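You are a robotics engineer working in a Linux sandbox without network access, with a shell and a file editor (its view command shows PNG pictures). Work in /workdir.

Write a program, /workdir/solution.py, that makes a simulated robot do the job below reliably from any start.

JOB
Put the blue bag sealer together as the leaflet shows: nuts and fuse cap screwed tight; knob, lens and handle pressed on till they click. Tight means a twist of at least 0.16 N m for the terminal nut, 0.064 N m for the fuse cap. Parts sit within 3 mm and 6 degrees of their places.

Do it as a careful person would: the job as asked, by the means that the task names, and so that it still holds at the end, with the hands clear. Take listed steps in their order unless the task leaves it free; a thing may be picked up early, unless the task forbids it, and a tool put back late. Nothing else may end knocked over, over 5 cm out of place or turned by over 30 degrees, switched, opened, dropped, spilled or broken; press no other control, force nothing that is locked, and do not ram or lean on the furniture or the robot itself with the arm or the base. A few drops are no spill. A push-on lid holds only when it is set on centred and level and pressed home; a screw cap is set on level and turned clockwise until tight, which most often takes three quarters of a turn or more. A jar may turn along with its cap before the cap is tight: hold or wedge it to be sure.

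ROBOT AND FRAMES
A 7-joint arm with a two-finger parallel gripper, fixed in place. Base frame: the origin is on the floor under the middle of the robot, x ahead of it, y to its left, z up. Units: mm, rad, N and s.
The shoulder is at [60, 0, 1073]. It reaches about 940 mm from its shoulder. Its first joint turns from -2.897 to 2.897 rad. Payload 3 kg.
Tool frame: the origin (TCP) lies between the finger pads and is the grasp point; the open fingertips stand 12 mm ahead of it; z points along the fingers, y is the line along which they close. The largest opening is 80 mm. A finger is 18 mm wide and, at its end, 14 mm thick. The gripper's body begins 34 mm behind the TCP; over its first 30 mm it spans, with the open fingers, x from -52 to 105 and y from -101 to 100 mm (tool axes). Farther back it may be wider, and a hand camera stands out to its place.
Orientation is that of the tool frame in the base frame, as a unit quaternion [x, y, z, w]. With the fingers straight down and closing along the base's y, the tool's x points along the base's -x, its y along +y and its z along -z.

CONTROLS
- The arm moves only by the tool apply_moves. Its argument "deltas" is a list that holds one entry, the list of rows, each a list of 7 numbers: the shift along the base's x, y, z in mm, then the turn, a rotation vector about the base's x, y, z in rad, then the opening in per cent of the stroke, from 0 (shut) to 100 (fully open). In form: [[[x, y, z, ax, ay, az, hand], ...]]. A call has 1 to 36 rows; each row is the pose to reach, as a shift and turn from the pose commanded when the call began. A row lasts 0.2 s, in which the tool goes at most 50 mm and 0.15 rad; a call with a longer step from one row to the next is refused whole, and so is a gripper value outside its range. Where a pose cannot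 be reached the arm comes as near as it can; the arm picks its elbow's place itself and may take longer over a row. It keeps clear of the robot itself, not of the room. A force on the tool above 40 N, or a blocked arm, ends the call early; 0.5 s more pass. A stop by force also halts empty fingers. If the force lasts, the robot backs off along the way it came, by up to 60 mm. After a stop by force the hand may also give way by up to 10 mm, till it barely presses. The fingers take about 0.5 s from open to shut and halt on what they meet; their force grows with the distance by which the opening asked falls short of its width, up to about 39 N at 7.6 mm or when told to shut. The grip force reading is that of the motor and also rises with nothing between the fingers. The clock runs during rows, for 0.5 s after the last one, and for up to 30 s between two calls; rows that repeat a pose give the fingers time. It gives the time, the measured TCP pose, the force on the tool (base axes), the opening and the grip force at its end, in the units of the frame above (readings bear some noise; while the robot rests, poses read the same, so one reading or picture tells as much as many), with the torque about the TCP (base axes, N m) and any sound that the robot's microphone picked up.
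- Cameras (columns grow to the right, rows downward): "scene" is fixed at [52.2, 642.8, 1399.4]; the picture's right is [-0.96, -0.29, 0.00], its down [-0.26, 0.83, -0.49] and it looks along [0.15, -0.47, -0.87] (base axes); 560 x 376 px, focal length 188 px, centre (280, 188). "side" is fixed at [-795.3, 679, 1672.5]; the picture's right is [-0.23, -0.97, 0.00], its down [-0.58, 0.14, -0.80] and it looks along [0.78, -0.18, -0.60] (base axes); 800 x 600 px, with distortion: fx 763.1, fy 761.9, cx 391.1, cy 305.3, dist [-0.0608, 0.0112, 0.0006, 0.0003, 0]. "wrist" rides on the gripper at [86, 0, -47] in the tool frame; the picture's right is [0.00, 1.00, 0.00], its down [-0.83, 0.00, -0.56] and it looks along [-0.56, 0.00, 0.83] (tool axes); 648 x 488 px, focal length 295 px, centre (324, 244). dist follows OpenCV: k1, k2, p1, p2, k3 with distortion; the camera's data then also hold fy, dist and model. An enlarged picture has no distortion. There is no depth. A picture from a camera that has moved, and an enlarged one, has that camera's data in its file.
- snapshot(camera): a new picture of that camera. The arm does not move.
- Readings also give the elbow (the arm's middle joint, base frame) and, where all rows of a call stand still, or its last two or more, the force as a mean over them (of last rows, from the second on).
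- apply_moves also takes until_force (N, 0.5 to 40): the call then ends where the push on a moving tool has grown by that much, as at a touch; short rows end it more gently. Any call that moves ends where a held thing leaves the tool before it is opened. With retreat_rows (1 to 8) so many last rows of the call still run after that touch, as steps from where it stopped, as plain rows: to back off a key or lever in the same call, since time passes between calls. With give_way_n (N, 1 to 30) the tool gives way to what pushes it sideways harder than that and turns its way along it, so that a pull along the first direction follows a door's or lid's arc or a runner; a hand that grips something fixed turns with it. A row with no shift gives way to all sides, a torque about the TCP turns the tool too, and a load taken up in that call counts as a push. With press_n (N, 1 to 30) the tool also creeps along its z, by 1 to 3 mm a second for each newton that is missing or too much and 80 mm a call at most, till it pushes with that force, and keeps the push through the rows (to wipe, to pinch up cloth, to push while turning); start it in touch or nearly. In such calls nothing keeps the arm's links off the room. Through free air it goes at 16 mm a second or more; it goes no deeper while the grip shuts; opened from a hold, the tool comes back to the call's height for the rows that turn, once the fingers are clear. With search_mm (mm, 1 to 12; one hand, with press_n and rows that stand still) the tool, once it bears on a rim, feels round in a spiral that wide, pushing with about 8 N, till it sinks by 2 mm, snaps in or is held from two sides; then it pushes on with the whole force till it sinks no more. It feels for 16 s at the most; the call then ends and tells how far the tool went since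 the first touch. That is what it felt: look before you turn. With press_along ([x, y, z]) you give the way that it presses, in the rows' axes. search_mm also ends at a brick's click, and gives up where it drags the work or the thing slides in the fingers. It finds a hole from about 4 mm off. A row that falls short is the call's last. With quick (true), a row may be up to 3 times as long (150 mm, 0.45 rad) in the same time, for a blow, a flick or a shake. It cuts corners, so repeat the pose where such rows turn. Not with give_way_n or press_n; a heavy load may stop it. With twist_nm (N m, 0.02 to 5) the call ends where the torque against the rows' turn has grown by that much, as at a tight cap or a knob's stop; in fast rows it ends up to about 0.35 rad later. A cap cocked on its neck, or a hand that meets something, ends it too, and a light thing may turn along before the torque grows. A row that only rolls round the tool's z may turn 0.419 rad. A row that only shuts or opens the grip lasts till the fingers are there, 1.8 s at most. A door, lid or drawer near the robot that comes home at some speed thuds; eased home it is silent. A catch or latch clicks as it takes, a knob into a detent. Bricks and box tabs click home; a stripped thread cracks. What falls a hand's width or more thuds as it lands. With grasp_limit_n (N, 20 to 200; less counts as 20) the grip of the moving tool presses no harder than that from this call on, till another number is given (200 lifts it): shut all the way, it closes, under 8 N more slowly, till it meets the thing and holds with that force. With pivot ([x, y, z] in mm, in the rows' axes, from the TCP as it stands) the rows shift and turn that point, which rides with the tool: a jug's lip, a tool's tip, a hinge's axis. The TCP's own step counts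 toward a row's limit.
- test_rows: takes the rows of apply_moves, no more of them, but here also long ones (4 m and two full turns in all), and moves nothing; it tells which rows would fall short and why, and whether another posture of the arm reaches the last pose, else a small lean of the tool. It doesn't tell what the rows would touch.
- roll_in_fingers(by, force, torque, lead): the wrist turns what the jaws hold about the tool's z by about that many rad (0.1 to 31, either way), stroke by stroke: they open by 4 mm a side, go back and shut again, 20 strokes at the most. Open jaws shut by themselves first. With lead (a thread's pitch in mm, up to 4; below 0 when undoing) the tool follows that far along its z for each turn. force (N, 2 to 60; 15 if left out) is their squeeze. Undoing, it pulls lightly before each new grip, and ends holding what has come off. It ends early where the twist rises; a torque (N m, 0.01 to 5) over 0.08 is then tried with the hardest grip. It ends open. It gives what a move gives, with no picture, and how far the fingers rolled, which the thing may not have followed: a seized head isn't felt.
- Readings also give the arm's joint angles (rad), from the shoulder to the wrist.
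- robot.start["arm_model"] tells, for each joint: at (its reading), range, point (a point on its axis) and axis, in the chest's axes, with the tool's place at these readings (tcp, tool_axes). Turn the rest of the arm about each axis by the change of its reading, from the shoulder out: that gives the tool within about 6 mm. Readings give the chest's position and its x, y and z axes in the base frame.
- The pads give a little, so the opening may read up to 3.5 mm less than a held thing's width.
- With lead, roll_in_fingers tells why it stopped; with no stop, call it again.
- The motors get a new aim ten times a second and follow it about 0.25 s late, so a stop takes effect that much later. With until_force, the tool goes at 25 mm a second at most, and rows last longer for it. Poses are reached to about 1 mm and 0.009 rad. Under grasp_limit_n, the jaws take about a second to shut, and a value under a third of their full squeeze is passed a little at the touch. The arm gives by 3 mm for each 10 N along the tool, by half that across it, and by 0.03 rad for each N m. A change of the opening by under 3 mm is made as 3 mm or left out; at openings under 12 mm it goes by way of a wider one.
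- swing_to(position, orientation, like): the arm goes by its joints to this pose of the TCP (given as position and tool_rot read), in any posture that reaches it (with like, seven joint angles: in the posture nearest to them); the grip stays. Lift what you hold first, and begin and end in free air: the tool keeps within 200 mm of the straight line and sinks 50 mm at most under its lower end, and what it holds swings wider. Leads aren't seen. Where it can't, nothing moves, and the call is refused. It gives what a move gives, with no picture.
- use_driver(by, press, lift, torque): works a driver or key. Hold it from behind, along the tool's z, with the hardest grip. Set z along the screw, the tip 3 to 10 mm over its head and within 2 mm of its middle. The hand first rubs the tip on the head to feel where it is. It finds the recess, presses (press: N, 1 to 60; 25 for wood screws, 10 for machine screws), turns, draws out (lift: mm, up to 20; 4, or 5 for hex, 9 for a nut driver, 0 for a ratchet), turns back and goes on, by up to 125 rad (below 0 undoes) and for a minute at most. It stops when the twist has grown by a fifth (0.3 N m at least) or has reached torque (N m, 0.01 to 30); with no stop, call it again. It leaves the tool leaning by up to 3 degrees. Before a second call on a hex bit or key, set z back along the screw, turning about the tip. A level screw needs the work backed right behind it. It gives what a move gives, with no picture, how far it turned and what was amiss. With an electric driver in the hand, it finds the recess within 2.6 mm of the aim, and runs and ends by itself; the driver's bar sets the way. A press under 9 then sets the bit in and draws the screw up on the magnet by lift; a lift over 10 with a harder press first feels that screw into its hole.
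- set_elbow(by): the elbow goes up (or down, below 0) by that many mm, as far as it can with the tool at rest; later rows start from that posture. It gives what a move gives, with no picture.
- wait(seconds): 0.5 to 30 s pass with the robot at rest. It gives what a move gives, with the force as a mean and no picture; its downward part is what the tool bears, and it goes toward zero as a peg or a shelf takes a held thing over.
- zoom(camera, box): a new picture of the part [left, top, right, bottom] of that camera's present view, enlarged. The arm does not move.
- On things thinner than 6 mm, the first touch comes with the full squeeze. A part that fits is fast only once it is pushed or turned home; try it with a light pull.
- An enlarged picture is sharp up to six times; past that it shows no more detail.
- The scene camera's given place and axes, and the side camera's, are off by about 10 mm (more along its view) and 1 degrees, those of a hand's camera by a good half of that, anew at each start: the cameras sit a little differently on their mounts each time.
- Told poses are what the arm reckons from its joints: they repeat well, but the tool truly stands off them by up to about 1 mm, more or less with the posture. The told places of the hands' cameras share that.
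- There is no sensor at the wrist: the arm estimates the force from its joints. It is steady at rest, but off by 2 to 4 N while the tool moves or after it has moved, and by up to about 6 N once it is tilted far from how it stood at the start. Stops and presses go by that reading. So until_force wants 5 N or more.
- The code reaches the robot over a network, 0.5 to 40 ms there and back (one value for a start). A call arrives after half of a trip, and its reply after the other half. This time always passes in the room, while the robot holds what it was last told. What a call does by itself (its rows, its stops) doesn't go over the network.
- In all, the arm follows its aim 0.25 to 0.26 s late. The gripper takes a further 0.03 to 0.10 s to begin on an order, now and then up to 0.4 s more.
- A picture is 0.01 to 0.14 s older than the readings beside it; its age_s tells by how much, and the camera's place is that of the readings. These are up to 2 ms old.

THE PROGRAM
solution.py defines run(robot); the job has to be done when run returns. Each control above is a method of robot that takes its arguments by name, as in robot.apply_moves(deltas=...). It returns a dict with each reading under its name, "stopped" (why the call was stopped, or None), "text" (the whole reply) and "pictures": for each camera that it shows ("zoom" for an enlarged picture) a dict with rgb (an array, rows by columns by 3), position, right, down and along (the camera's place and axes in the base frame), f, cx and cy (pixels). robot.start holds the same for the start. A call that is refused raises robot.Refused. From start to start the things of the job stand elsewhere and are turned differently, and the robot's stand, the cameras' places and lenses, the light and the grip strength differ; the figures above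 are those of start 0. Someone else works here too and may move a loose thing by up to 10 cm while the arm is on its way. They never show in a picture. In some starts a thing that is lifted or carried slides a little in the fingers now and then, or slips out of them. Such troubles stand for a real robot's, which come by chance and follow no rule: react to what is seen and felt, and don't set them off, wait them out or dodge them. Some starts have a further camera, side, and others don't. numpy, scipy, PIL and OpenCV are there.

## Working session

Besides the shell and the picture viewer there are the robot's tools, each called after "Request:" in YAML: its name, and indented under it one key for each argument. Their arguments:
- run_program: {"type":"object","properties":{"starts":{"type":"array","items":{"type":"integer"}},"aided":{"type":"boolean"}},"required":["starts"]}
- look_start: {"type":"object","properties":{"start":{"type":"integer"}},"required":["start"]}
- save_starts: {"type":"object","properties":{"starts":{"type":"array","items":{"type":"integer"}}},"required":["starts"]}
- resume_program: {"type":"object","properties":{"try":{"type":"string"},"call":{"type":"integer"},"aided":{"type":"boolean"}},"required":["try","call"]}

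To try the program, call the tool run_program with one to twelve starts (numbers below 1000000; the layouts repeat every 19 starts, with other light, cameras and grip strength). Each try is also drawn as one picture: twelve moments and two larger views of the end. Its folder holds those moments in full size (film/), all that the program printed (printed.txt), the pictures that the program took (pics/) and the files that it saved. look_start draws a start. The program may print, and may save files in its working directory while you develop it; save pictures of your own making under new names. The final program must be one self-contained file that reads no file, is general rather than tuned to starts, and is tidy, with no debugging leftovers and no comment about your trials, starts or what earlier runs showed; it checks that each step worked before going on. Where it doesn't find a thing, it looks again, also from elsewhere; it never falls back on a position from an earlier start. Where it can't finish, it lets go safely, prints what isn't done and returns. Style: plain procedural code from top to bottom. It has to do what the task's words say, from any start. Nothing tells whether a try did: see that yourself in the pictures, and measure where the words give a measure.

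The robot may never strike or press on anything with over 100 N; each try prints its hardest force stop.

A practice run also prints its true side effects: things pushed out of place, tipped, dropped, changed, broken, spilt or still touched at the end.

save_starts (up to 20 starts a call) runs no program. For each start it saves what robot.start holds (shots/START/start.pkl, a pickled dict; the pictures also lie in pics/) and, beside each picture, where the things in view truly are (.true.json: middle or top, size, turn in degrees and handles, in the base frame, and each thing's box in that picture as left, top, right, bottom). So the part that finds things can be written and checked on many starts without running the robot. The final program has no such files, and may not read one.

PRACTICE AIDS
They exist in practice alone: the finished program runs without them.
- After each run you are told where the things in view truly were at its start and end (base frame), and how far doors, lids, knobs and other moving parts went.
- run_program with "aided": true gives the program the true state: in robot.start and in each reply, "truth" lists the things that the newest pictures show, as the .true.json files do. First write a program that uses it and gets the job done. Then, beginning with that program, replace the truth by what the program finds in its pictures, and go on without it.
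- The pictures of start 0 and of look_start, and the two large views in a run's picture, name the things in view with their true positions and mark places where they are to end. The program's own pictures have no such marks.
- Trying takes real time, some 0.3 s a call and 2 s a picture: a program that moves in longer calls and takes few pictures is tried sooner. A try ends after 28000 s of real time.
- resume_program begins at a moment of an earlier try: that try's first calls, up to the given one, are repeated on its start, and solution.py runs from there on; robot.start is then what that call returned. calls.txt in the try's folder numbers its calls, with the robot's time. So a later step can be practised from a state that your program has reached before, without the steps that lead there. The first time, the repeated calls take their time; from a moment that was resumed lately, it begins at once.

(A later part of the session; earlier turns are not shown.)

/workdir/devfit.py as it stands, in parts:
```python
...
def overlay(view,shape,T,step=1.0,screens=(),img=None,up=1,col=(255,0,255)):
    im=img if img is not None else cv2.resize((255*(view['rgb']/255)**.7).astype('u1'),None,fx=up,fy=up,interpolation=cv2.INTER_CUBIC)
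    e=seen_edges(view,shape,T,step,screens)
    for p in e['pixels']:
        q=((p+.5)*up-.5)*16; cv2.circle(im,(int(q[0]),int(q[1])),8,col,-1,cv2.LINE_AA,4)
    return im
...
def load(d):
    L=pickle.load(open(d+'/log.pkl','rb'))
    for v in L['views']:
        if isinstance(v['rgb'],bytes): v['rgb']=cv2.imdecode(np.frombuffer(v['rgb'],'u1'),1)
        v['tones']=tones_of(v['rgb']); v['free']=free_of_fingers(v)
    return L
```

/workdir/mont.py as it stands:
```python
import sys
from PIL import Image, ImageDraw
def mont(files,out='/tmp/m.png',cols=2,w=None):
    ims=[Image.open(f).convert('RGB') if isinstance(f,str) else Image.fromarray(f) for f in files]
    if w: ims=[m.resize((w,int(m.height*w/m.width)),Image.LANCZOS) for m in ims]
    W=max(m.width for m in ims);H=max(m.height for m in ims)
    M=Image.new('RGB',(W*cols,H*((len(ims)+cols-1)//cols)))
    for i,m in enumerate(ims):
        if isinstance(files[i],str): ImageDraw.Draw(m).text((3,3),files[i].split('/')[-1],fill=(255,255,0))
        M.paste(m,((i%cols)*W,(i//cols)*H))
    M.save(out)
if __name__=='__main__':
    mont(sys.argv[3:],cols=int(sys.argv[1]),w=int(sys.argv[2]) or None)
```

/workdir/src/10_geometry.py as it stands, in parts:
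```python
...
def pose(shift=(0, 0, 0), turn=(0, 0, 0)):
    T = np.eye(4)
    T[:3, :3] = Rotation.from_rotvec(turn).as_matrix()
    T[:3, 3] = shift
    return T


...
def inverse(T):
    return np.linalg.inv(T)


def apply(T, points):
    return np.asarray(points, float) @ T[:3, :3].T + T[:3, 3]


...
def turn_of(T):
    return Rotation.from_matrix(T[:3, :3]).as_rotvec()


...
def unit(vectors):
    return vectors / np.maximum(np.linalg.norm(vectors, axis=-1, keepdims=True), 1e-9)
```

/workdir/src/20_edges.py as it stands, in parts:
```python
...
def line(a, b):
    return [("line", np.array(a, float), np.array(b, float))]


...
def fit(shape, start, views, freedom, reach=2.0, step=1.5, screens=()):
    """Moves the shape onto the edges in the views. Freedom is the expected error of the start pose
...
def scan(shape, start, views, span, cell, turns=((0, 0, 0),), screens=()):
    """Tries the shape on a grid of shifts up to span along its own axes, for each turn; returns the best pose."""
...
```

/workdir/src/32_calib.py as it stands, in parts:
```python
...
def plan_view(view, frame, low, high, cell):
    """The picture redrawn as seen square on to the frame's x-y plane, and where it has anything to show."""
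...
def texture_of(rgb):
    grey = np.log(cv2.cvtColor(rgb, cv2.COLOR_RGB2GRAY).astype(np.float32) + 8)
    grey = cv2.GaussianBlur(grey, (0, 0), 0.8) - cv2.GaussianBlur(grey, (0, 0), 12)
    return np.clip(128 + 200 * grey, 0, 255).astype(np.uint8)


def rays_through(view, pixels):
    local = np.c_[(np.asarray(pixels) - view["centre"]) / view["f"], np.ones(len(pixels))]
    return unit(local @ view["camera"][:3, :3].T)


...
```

View /tmp/m.png

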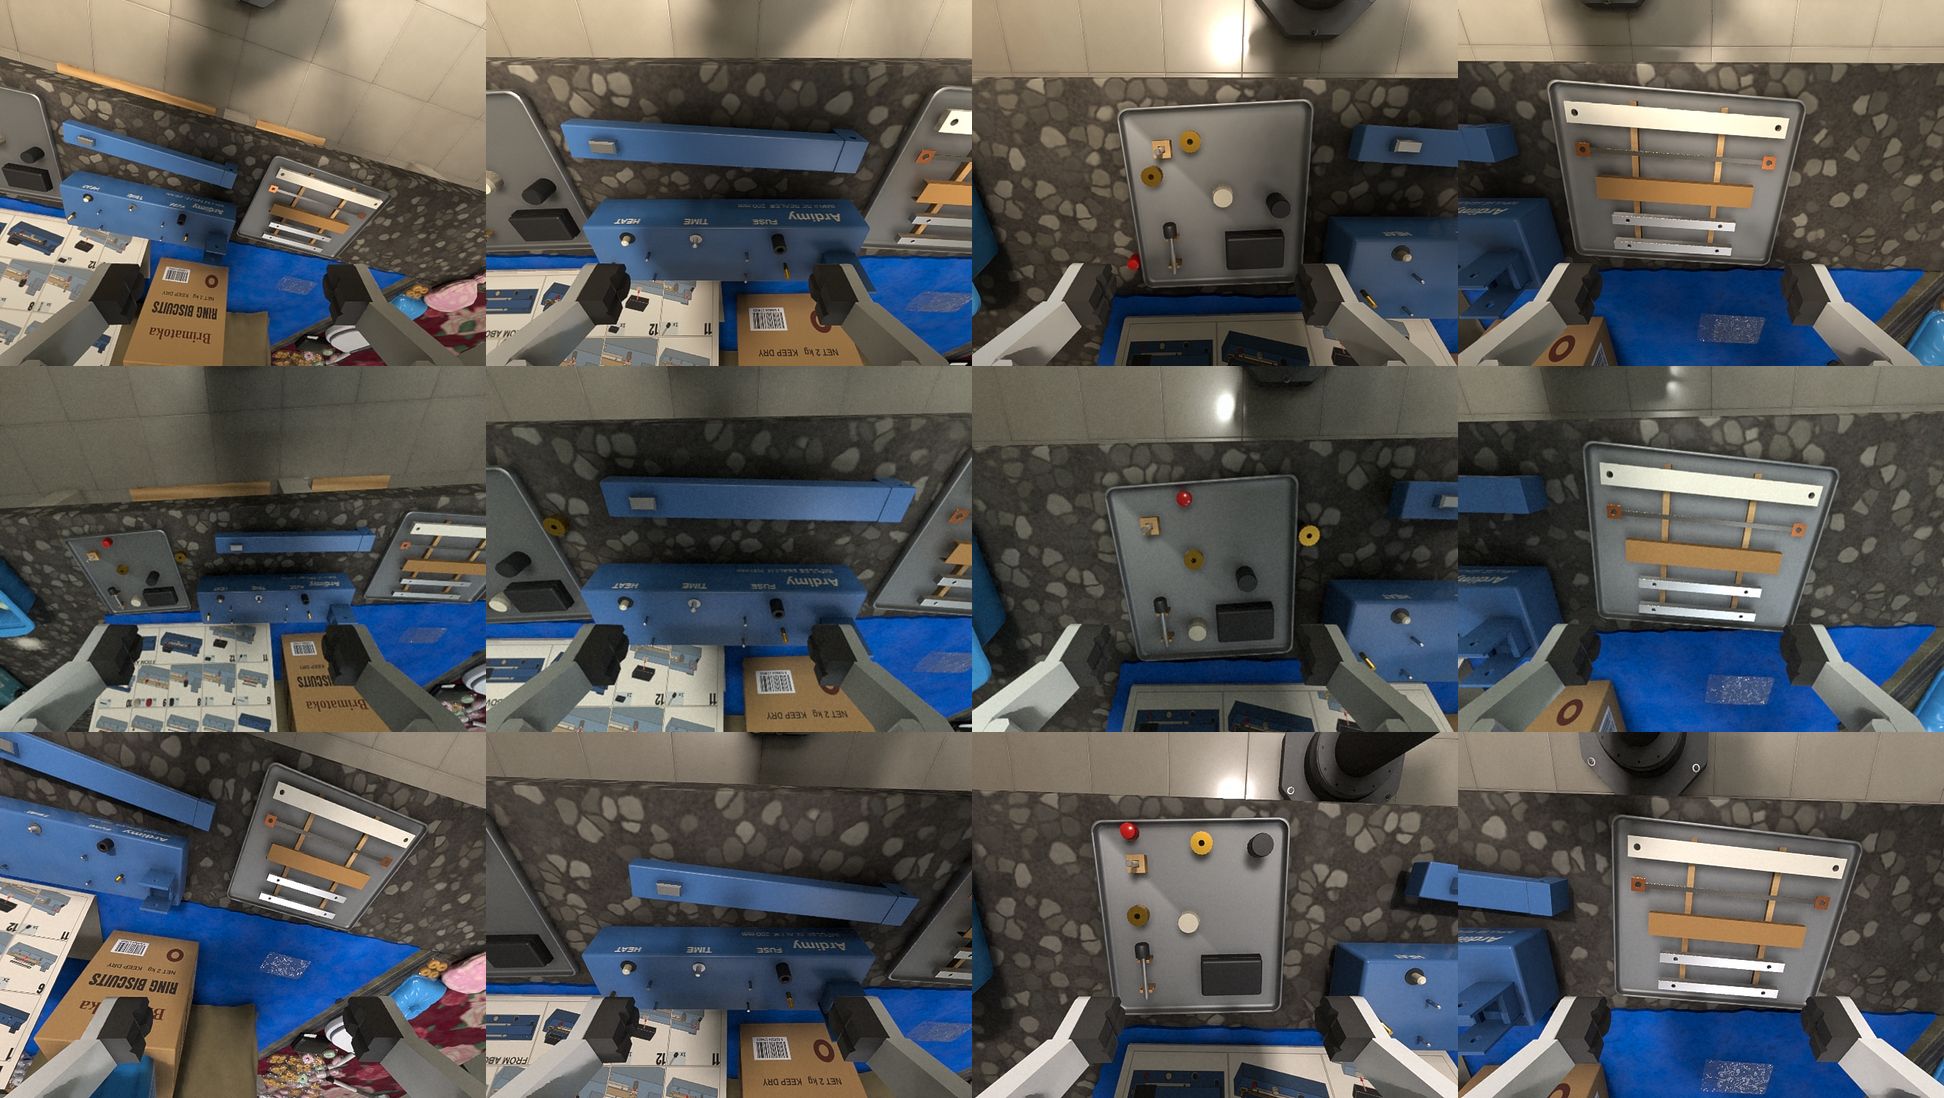

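```bash
cd /workdir && cat > /tmp/v.py <<'E'
from devfit import *
ims=[]
for s in (20,22,29,34,35,37):
    d='runs/005_start%d'%s;L=load(d);V={v['tag']:v for v in L['views']};x=pickle.load(open(d+'/cal.pkl','rb'))
    for v in V.values(): v['camera']=v['told']@pose(x[:3],x[3:6]/1000)
    acc=0;n=0
    img=np.zeros((330,1000,3),'u1')
    for k in ('h1','h0','c0','c1','k1','s1','c3','c4'):
        rgb,sh=plan_view(V[k],L['case'],(-500,-80),(500,250),1.0)
        if k in('c3','c4'): sh[:,:330]=0; sh[:,670:]=0; sh[:140]=0
        img[sh]=rgb[sh]
    img=(255*(img/255)**.7).astype('u1')
    for v in (0,50,100,150,200): cv2.line(img,(0,v+80),(1000,v+80),(255,255,0) if v==100 else (0,255,0),1)
    for u in range(-400,500,100): cv2.line(img,(u+500,0),(u+500,15),(255,0,0),2)
    ims.append(img[::-1].copy())
mont(ims,cols=2)
E
./py /tmp/v.py
```

```text
(no output)
```

View /tmp/m.png

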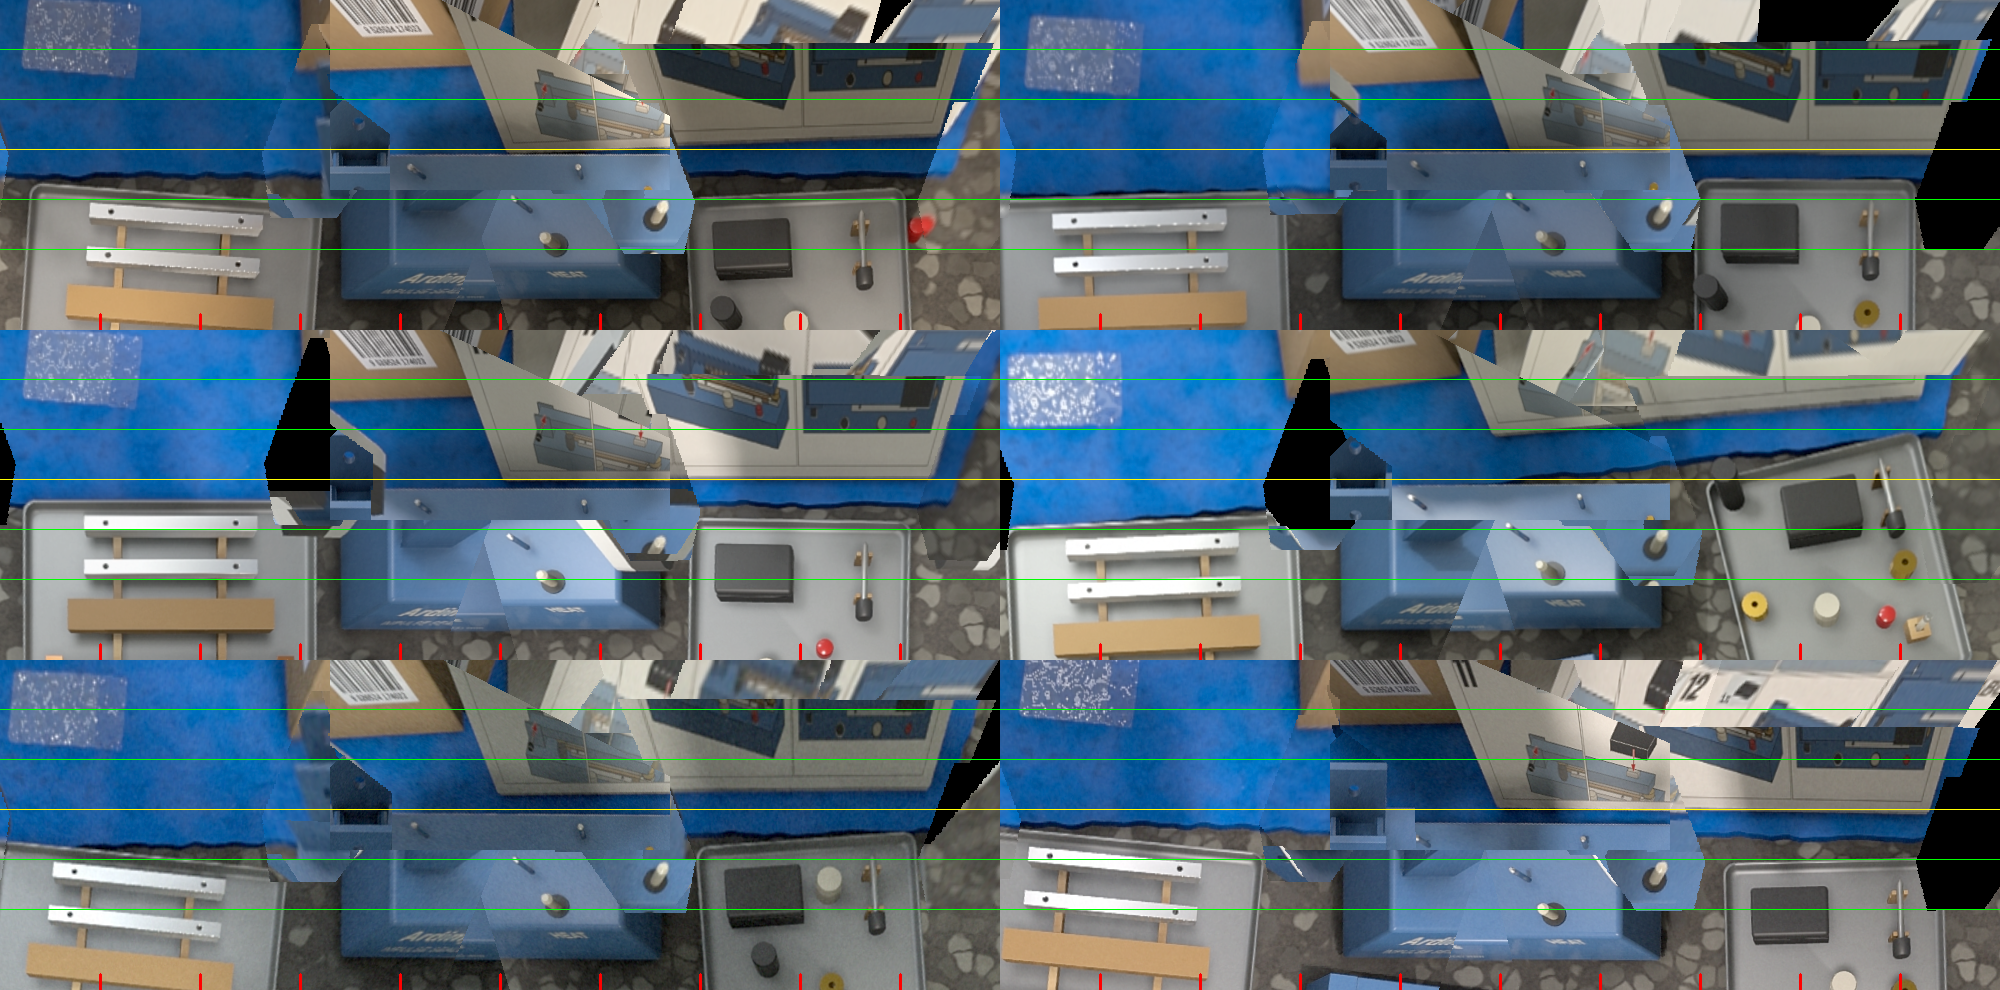

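```bash
cd /workdir && cat > /tmp/v.py <<'E'
from devfit import *
import itertools
for s in (20,29,35):
    d='runs/005_start%d'%s;L=load(d);V={v['tag']:v for v in L['views']};x=pickle.load(open(d+'/cal.pkl','rb'))
    for v in V.values(): v['camera']=v['told']@pose(x[:3],x[3:6]/1000)
    f=cv2.SIFT_create(5000,contrastThreshold=.02);K={k:f.detectAndCompute(texture_of(v['rgb']),v['free']) for k,v in V.items() if k!='f'}
    P=[]
    for a,b in itertools.combinations(K,2):
        pr=[m for m,n in cv2.BFMatcher().knnMatch(K[a][1],K[b][1],k=2) if m.distance<.75*n.distance]
        if len(pr)<5: continue
        ra=rays_through(V[a],[K[a][0][m.queryIdx].pt for m in pr]);rb=rays_through(V[b],[K[b][0][m.trainIdx].pt for m in pr])
        base=V[b]['camera'][:3,3]-V[a]['camera'][:3,3];ac=np.cross(ra,rb);dep=(np.cross(base,rb)*ac).sum(1)/(ac**2).sum(1)
        ok=(abs(unit(ac)@base)<1)&(dep>100)&(np.linalg.norm(ac,axis=1)>.12)
        P.append(apply(inverse(L['case']),V[a]['camera'][:3,3]+dep[ok,None]*ra[ok]))
    P=np.vstack(P);m=(P[:,0]>20)&(P[:,0]<400)&(P[:,1]>90)&(P[:,2]>10)&(P[:,2]<400)&(P[:,1]<450);Q=P[m]
    r=least_squares(lambda c:c[0]+c[1]*Q[:,0]+c[2]*Q[:,2]-Q[:,1],[100,0,.4],loss='cauchy')
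    print(s,len(Q),'v=%.0f+%.3fu+%.2fz'%tuple(r.x),'top',Q[abs(r.fun)<3,2].max())
    m=(P[:,0]<0)&(P[:,0]>-300)&(P[:,1]>60)&(P[:,2]>20)&(P[:,1]<300);print(np.percentile(P[m],[2,50,98],axis=0))
E
./py /tmp/v.py; ./py -c "
from mont import mont
import glob
mont(sorted(glob.glob('shots/*/pics/000_side.png'))[:6],cols=3,w=640)"
```

```text
20 332 v=81+0.035u+0.57z top 218.17305429097075
[[-168.4   166.22   36.01]
 [ -98.13  171.72  134.45]
 [ -43.6   179.15  192.7 ]]
29 341 v=84+0.003u+0.59z top 186.40394135895542
[[-144.14  170.59   35.16]
 [ -70.98  173.15   48.43]
 [ -42.73  177.63  103.68]]
35 206 v=100+0.004u+0.59z top 204.2982992768898
[[-177.94  161.52   36.89]
 [ -83.43  167.39  133.91]
 [ -57.59  171.36  191.49]]
```

View /tmp/m.png

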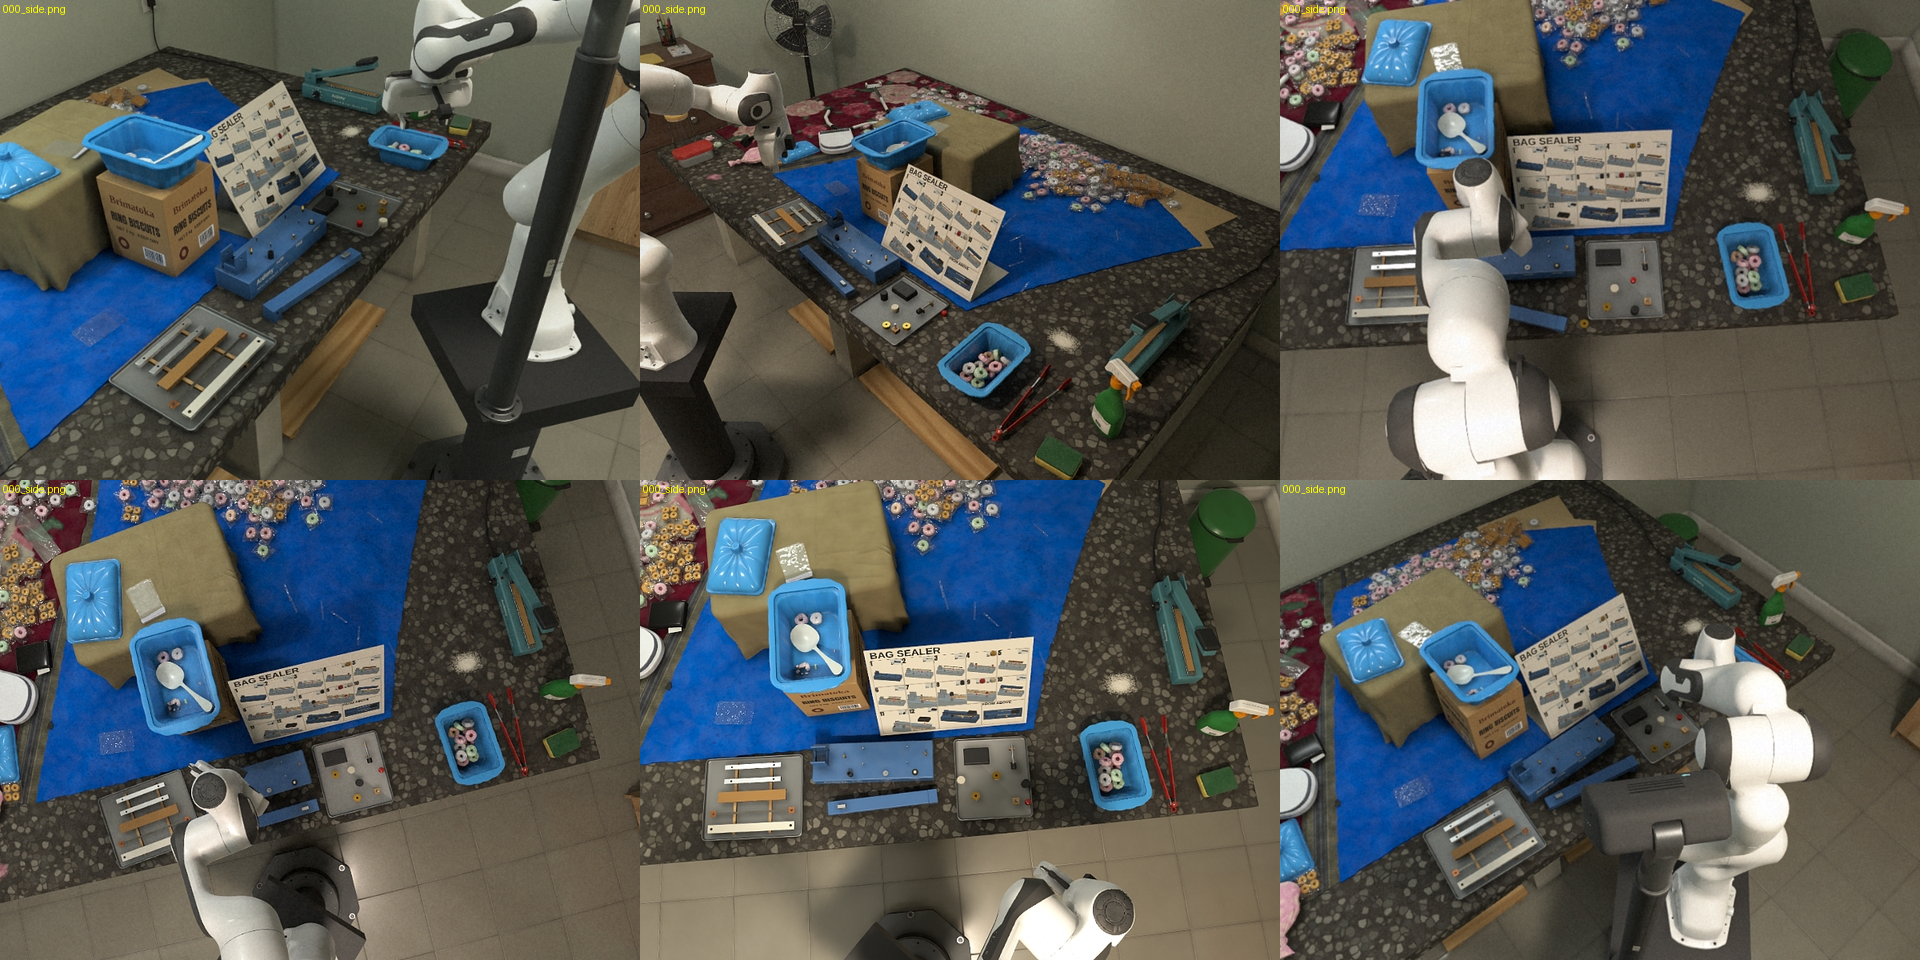

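```bash
cd /workdir
cat > truthlib.py <<'E'
import json,glob,numpy as np
def things(n):
    out={}
    for f in sorted(glob.glob('/workdir/shots/%d/pics/*.true.json'%(n%19))):
        for t in json.load(open(f))['things']: out[(t['name'],tuple(t['centre']))]=t
    return list(out.values())
E
cat > /tmp/v.py <<'E'
from truthlib import *
for n in range(19):
    T=things(n);C=[t for t in T if 'case' in t['name']][0];a=np.radians(C['yaw']);R=np.array([[np.cos(a),np.sin(a)],[-np.sin(a),np.cos(a)]])
    s='%2d base(%4d,%4d) '%(n,*(R@(np.array([60,0])-C['centre'][:2])))
    for k in('handle','hinge pin','cap','knob','lens','nut','ceramic','tray'):
        for t in T:
            if k in t['name'] and (k=='tray' or 'tray' not in t['name']):
                p=R@(np.array(t['centre'][:2])-C['centre'][:2]);s+='%s(%d,%d%s) '%(k[:3],*p,',%d'%((t['yaw']-C['yaw']+90)%180-90) if k in('handle','hinge pin','tray') else '')
    print(s)
E
./py /tmp/v.py
```

```text
 0 base( 116,-594) han(263,14,2) hin(365,10,2) cap(330,43) kno(280,-160) len(243,-108) nut(313,-73) nut(330,-131) cer(369,-113) tra(307,-45,2) 
 1 base(  -9,-639) han(255,-8,3) hin(359,-11,3) cap(232,-71) kno(296,-81) len(412,14) nut(378,-105) nut(333,-144) cer(364,-135) tra(-333,-69,-4) 
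 2 base( -58,-552) han(260,-1,-88) hin(390,-20,-1) cap(418,-145) kno(341,-80) len(287,-93) nut(339,-22) nut(351,-143) cer(388,-144) tra(329,-73,-1) 
 3 base(  55,-650) han(262,5,0) hin(364,-2,0) cap(217,-52) kno(307,-85) len(189,-163) nut(238,-131) nut(361,-70) tra(-358,-72,2) 
 4 base( -66,-634) han(255,-27,-2) hin(357,-38,-2) cap(229,-100) kno(293,-117) len(380,-125) nut(228,-164) nut(287,-166) cer(353,-162) 
 5 base( -24,-587) han(270,11,-3) hin(372,0,-3) cap(354,-83) kno(333,19) len(397,-149) nut(255,-119) nut(297,-50) cer(366,-124) tra(309,-52,-3) 
 6 base(  98,-617) han(283,25,-31) hin(363,28,7) cap(247,-52) kno(307,-44) len(403,-78) nut(388,-40) nut(291,-164) cer(378,-94) tra(310,-32,7) 
 7 base(  98,-657) han(308,-18,2) hin(410,-21,2) cap(288,-93) kno(347,-90) len(234,-25) nut(290,-156) nut(353,-169) cer(415,-146) tra(352,-78,2) 
 8 base(  73,-636) han(261,2,-2) hin(364,-9,-2) cap(256,-143) kno(296,-73) len(412,-175) nut(270,-189) nut(325,-153) tra(-341,-43,3) 
 9 base(  32,-645) han(252,6,30) hin(361,-14,-1) cap(249,-164) kno(294,-79) len(414,-121) nut(228,-117) nut(294,-142) cer(358,-138) tra(300,-67,-1) 
10 base(  41,-538) han(258,-2,-1) hin(360,-11,-1) cap(320,-160) kno(269,-95) len(323,-72) nut(181,-188) nut(245,-146) cer(357,-135) 
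11 base(  13,-516) han(252,-1,-3) hin(354,-14,-3) cap(301,-98) kno(289,-52) len(379,-82) nut(238,-52) nut(280,-140) cer(346,-139) 
12 base(  86,-646) han(286,10,1) hin(388,4,1) cap(418,-72) kno(240,-56) len(422,-123) nut(338,-46) nut(277,-102) cer(389,-120) 
13 base(  23,-549) han(283,-15,-7) hin(384,-35,-7) cap(277,-85) kno(334,-83) len(392,-112) nut(244,-149) nut(284,-164) cer(369,-158) tra(318,-81,-7) 
14 base(  48,-656) han(268,43,4) hin(370,43,4) cap(248,-71) kno(248,-17) len(348,-115) nut(247,-115) nut(319,-13) cer(379,-80) tra(314,-15,4) 
15 base( 153,-552) han(320,55,10) hin(383,66,14) cap(234,76) kno(325,-36) len(382,-42) nut(258,-34) nut(398,6) 
16 base(  48,-675) han(266,3,4) hin(369,3,4) cap(268,-58) kno(326,14) len(338,-151) nut(329,-81) nut(197,-109) cer(378,-121) 
17 base( -97,-557) han(282,-9,-48) hin(360,-12,1) cap(211,-94) kno(296,-80) len(413,31) nut(237,-144) nut(357,-167) cer(362,-137) 
18 base(-168,-465) han(289,-13,2) hin(392,-17,2) cap(264,-161) kno(339,-78) len(402,-175) nut(325,-163) nut(397,-84) cer(395,-141) tra(333,-73,2) 
```

```bash
cd /workdir && cat > /tmp/v.py <<'E'
from truthlib import *
import pickle
for n in range(19):
    T=things(n);C=[t for t in T if 'case' in t['name']][0]
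    S=pickle.load(open('shots/%d/start.pkl'%n,'rb'))
    d=sorted([(round(float(np.hypot(t['centre'][0]-60,t['centre'][1]))),t['name'][-8:],round(float(np.arctan2(t['centre'][1],t['centre'][0]-60)),2)) for t in T if 'tray' not in t['name']])
    print(n,S['position'],S['chest position'],d[-3:],d[0],'az',min(x[2] for x in d),max(x[2] for x in d))
print(S['arm_model'])
E
./py /tmp/v.py
```

```text
0 [387.1, 137.0, 1060.4] [-0.0, -0.1, 1073.2] [(722, 'ip cover', 1.51), (754, 'amp rail', 1.47), (785, 'amp rail', 1.43)] (464, 'mer knob', 0.39) az 0.27 1.59
1 [313.1, 462.2, 1065.9] [0.0, 0.1, 1073.0] [(728, 'amp rail', 1.24), (728, 'inge pin', 0.25), (778, 'amp lens', 0.21)] (503, 'sure arm', 0.75) az 0.15 1.38
2 [406.1, 135.3, 967.5] [-0.1, 0.0, 1072.9] [(644, 'amp rail', 1.26), (662, 'inal nut', 0.16), (697, 'inge pin', 0.1)] (434, 'sure arm', 0.64) az -0.06 1.44
3 [273.8, 402.1, 982.1] [0.0, 0.1, 1072.9] [(718, 'inge pin', 0.32), (750, 'amp rail', 1.36), (785, 'amp rail', 1.33)] (505, 'amp lens', 0.5) az 0.28 1.46
4 [352.9, 434.5, 1044.9] [0.1, -0.1, 1073.1] [(731, 'inge pin', 0.27), (732, 'amp rail', 1.26), (867, 'ng crumb', 0.96)] (508, 'sure arm', 0.76) az 0.16 1.38
5 [484.7, 9.8, 971.9] [-0.3, -0.1, 1072.9] [(678, 'amp rail', 1.21), (705, 'mer knob', 0.22), (709, 'inge pin', 0.16)] (445, 'sure arm', 0.71) az -0.02 1.34
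6 [385.3, 165.4, 1025.4] [0.2, 0.1, 1072.9] [(752, 'ip cover', 1.45), (788, 'amp rail', 1.42), (821, 'amp rail', 1.39)] (493, 'inal nut', 0.37) az 0.25 1.53
7 [421.9, 69.8, 979.4] [0.0, 0.1, 1073.0] [(733, 'ip cover', 1.45), (766, 'amp rail', 1.41), (797, 'amp rail', 1.38)] (518, 'sure arm', 0.89) az 0.23 1.54
8 [28.8, 461.9, 994.2] [-0.1, 0.0, 1073.0] [(726, 'ip cover', 1.43), (763, 'amp rail', 1.4), (798, 'amp rail', 1.37)] (489, 'inal nut', 0.41) az 0.19 1.5
9 [397.7, 140.3, 995.1] [0.0, 0.1, 1073.0] [(712, 'inge pin', 0.32), (744, 'amp rail', 1.35), (778, 'amp rail', 1.32)] (514, 'sure arm', 0.9) az 0.17 1.47
10 [392.0, 399.8, 987.3] [0.0, 0.0, 1073.1] [(655, 'amp rail', 1.39), (689, 'amp rail', 1.36), (781, 'ng crumb', 1.05)] (378, 'inal nut', 0.41) az 0.12 1.53
11 [372.0, 415.4, 978.0] [0.1, 0.2, 1073.0] [(662, 'amp rail', 1.44), (697, 'amp rail', 1.41), (781, 'ng crumb', 1.05)] (398, 'sure arm', 0.86) az 0.13 1.56
12 [519.3, -77.2, 1013.2] [-0.1, 0.1, 1073.0] [(748, 'amp rail', 1.35), (781, 'amp rail', 1.32), (797, ' biscuit', -0.03)] (541, 'sure arm', 0.85) az -0.03 1.46
13 [488.6, 43.1, 972.5] [0.0, -0.0, 1072.9] [(628, 'inge pin', 0.21), (639, 'amp rail', 1.4), (670, 'amp rail', 1.36)] (429, 'sure arm', 0.84) az 0.1 1.55
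14 [429.5, 274.9, 977.3] [-0.1, -0.0, 1073.1] [(771, 'inge pin', 0.34), (776, 'amp rail', 1.34), (810, 'amp rail', 1.32)] (541, 'sure arm', 0.9) az 0.25 1.45
15 [82.5, 400.8, 1064.6] [0.1, 0.1, 1073.1] [(697, 'ip cover', 1.48), (730, 'amp rail', 1.43), (761, 'amp rail', 1.4)] (456, 'sure arm', 1.07) az 0.26 1.57
16 [534.9, 81.9, 998.0] [0.0, -0.1, 1073.0] [(751, 'inge pin', -0.46), (772, 'amp rail', 0.55), (803, 'amp rail', 0.52)] (534, 'sure arm', 0.14) az -0.55 0.67
17 [439.6, -140.1, 1074.2] [-0.1, 0.0, 1073.0] [(667, 'm handle', 0.16), (713, 'inge pin', 0.07), (780, 'amp lens', 0.05)] (419, 'sure arm', 0.6) az -0.1 1.4
18 [437.0, -304.1, 966.5] [-0.0, -0.1, 1073.2] [(650, 'mic fuse', -1.03), (682, 'inal nut', -0.96), (717, 'inge pin', -0.88)] (373, 'sure arm', -0.3) az -1.08 0.64
{'at': [-0.64472, -0.03962, -0.03403, 2.41205, -0.00209, 0.76952, -0.67701], 'range': [[-2.86234, 2.86234], [-1.72788, 1.72788], [-2.86234, 2.86234], [0.10472, 3.03687], [-2.86234, 2.86234], [-0.57596, 3.12414], [-3.64774, 2.07694]], 'point': [[60.0, 0.0, 0.0], [60.0, 0.0, 0.0], [50.0, 7.5, 315.8], [114.1, -44.2, 319.0], [368.4, -248.9, 100.5], [368.4, -248.9, 100.5], [437.0, -304.0, -6.5]], 'axis': [[0.0, 0.0, 1.0], [0.601, 0.7993, 0.0], [-0.0317, 0.0239, 0.9992], [0.6277, 0.7784, 0.0013], [0.5421, -0.4359, -0.7184], [0.6266, 0.7794, -0.0001], [-0.0002, 0.0001, -1.0]], 'slides': [False, False, False, False, False, False, False], 'tcp': [436.9, -304.0, -106.5], 'tool_axes': [[-1.0, 0.0002, 0.0002], [0.0002, 1.0, 0.0001], [-0.0002, 0.0001, -1.0]]}
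```

```bash
cd /workdir
cat > /tmp/v.py <<'E'
from devfit import *
import time
def pad_edges(width):
    shape=[]
    for side in (-1,1):
        inner,joint,outer=(side*(width/2+d) for d in (1.5,9.33,14.15))
        shape+=line((9,joint,-5),(9,joint,6))+line((9,inner,-5.86),(9,joint,-5.86))+line((9,inner,9.47),(9,outer,9.47))
        shape+=line((8,side*(width/2+8.3),-5.86),(-8,side*(width/2+8.5),-5.67))+line((-9,inner,-5.67),(-9,joint-side,-5.67))
    return shape
ims=[]
for s in (20,22,29,34,35,37):
    d='runs/005_start%d'%s;L=load(d);V={v['tag']:v for v in L['views']};x=pickle.load(open(d+'/cal.pkl','rb'))
    vs=[dict(v,camera=L['told_mount'],screens=[]) for k,v in V.items() if k!='f']
    t=time.time();sh=pad_edges(80)
    T=scan(sh,np.eye(4),vs[:3],(20,15,20),1.5);T0=T.copy()
    T,q=fit(sh,T,vs[:5],(3,3,3,.02,.02,.02),step=.7,reach=1.5)
    T2,q2=fit(sh,T,vs[5:],(3,3,3,.02,.02,.02),step=.7,reach=1.5)
    ref=L['told_mount']@inverse(L['told_mount']@pose(x[:3],x[3:6]/1000))
    print(s,T0[:3,3],T[:3,3],turn_of(T)*1000,'%.2f'%q,'|',T2[:3,3],turn_of(T2)*1000,'| tex',ref[:3,3],turn_of(ref)*1000,'%.1fs'%(time.time()-t))
    ims.append(overlay(vs[3],sh,T,.7,up=3)[900:1464,200:1750])
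mont(ims[1:5],cols=2,w=900)
E
./py /tmp/v.py
```

```text
20 [ 0.  -4.5 -1.5] [-0.39 -4.23 -1.28] [ 0.43 -5.04  5.17] 0.86 | [-0.4  -4.25 -1.27] [ 0.44 -3.36  4.89] | tex [-0.63 -4.27 -1.21] [-0.79 -8.91  4.2 ] 0.4s
22 [10.5 -3.  -9. ] [10.36 -3.13 -8.45] [-9.58  3.61  5.99] 0.82 | [10.37 -3.18 -8.44] [-10.19   7.13   5.04] | tex [10.45 -1.55 -8.29] [-8.74  2.76  3.39] 0.4s
29 [13.5  1.5  0. ] [12.99  1.64 -0.21] [7.28 2.19 6.99] 0.83 | [12.95  1.76 -0.22] [ 9.65  2.22 10.65] | tex [12.54  1.66 -0.03] [ 8.03 -2.14  8.34] 0.4s
34 [ 4.5  1.5 -6. ] [ 4.9   1.88 -6.71] [1.45 2.27 6.06] 0.84 | [ 4.89  1.94 -6.72] [2.51 3.19 7.85] | tex [ 5.24  1.9  -7.68] [1.53 1.08 8.83] 0.4s
35 [ 1.5 -4.5  0. ] [ 1.31 -4.39 -0.49] [ 3.34 -6.27  4.83] 0.82 | [ 1.28 -4.35 -0.45] [ 4.76 -2.98  7.18] | tex [ 1.29 -4.6  -0.43] [ 2.1  -8.26  2.01] 0.4s
37 [ 4.5  1.5 -4.5] [ 4.57  2.36 -5.21] [7.99 5.77 5.16] 0.87 | [ 4.53  2.45 -5.19] [9.63 8.11 7.99] | tex [ 4.32  2.95 -4.38] [ 9.88  7.02 10.18] 0.4s
```

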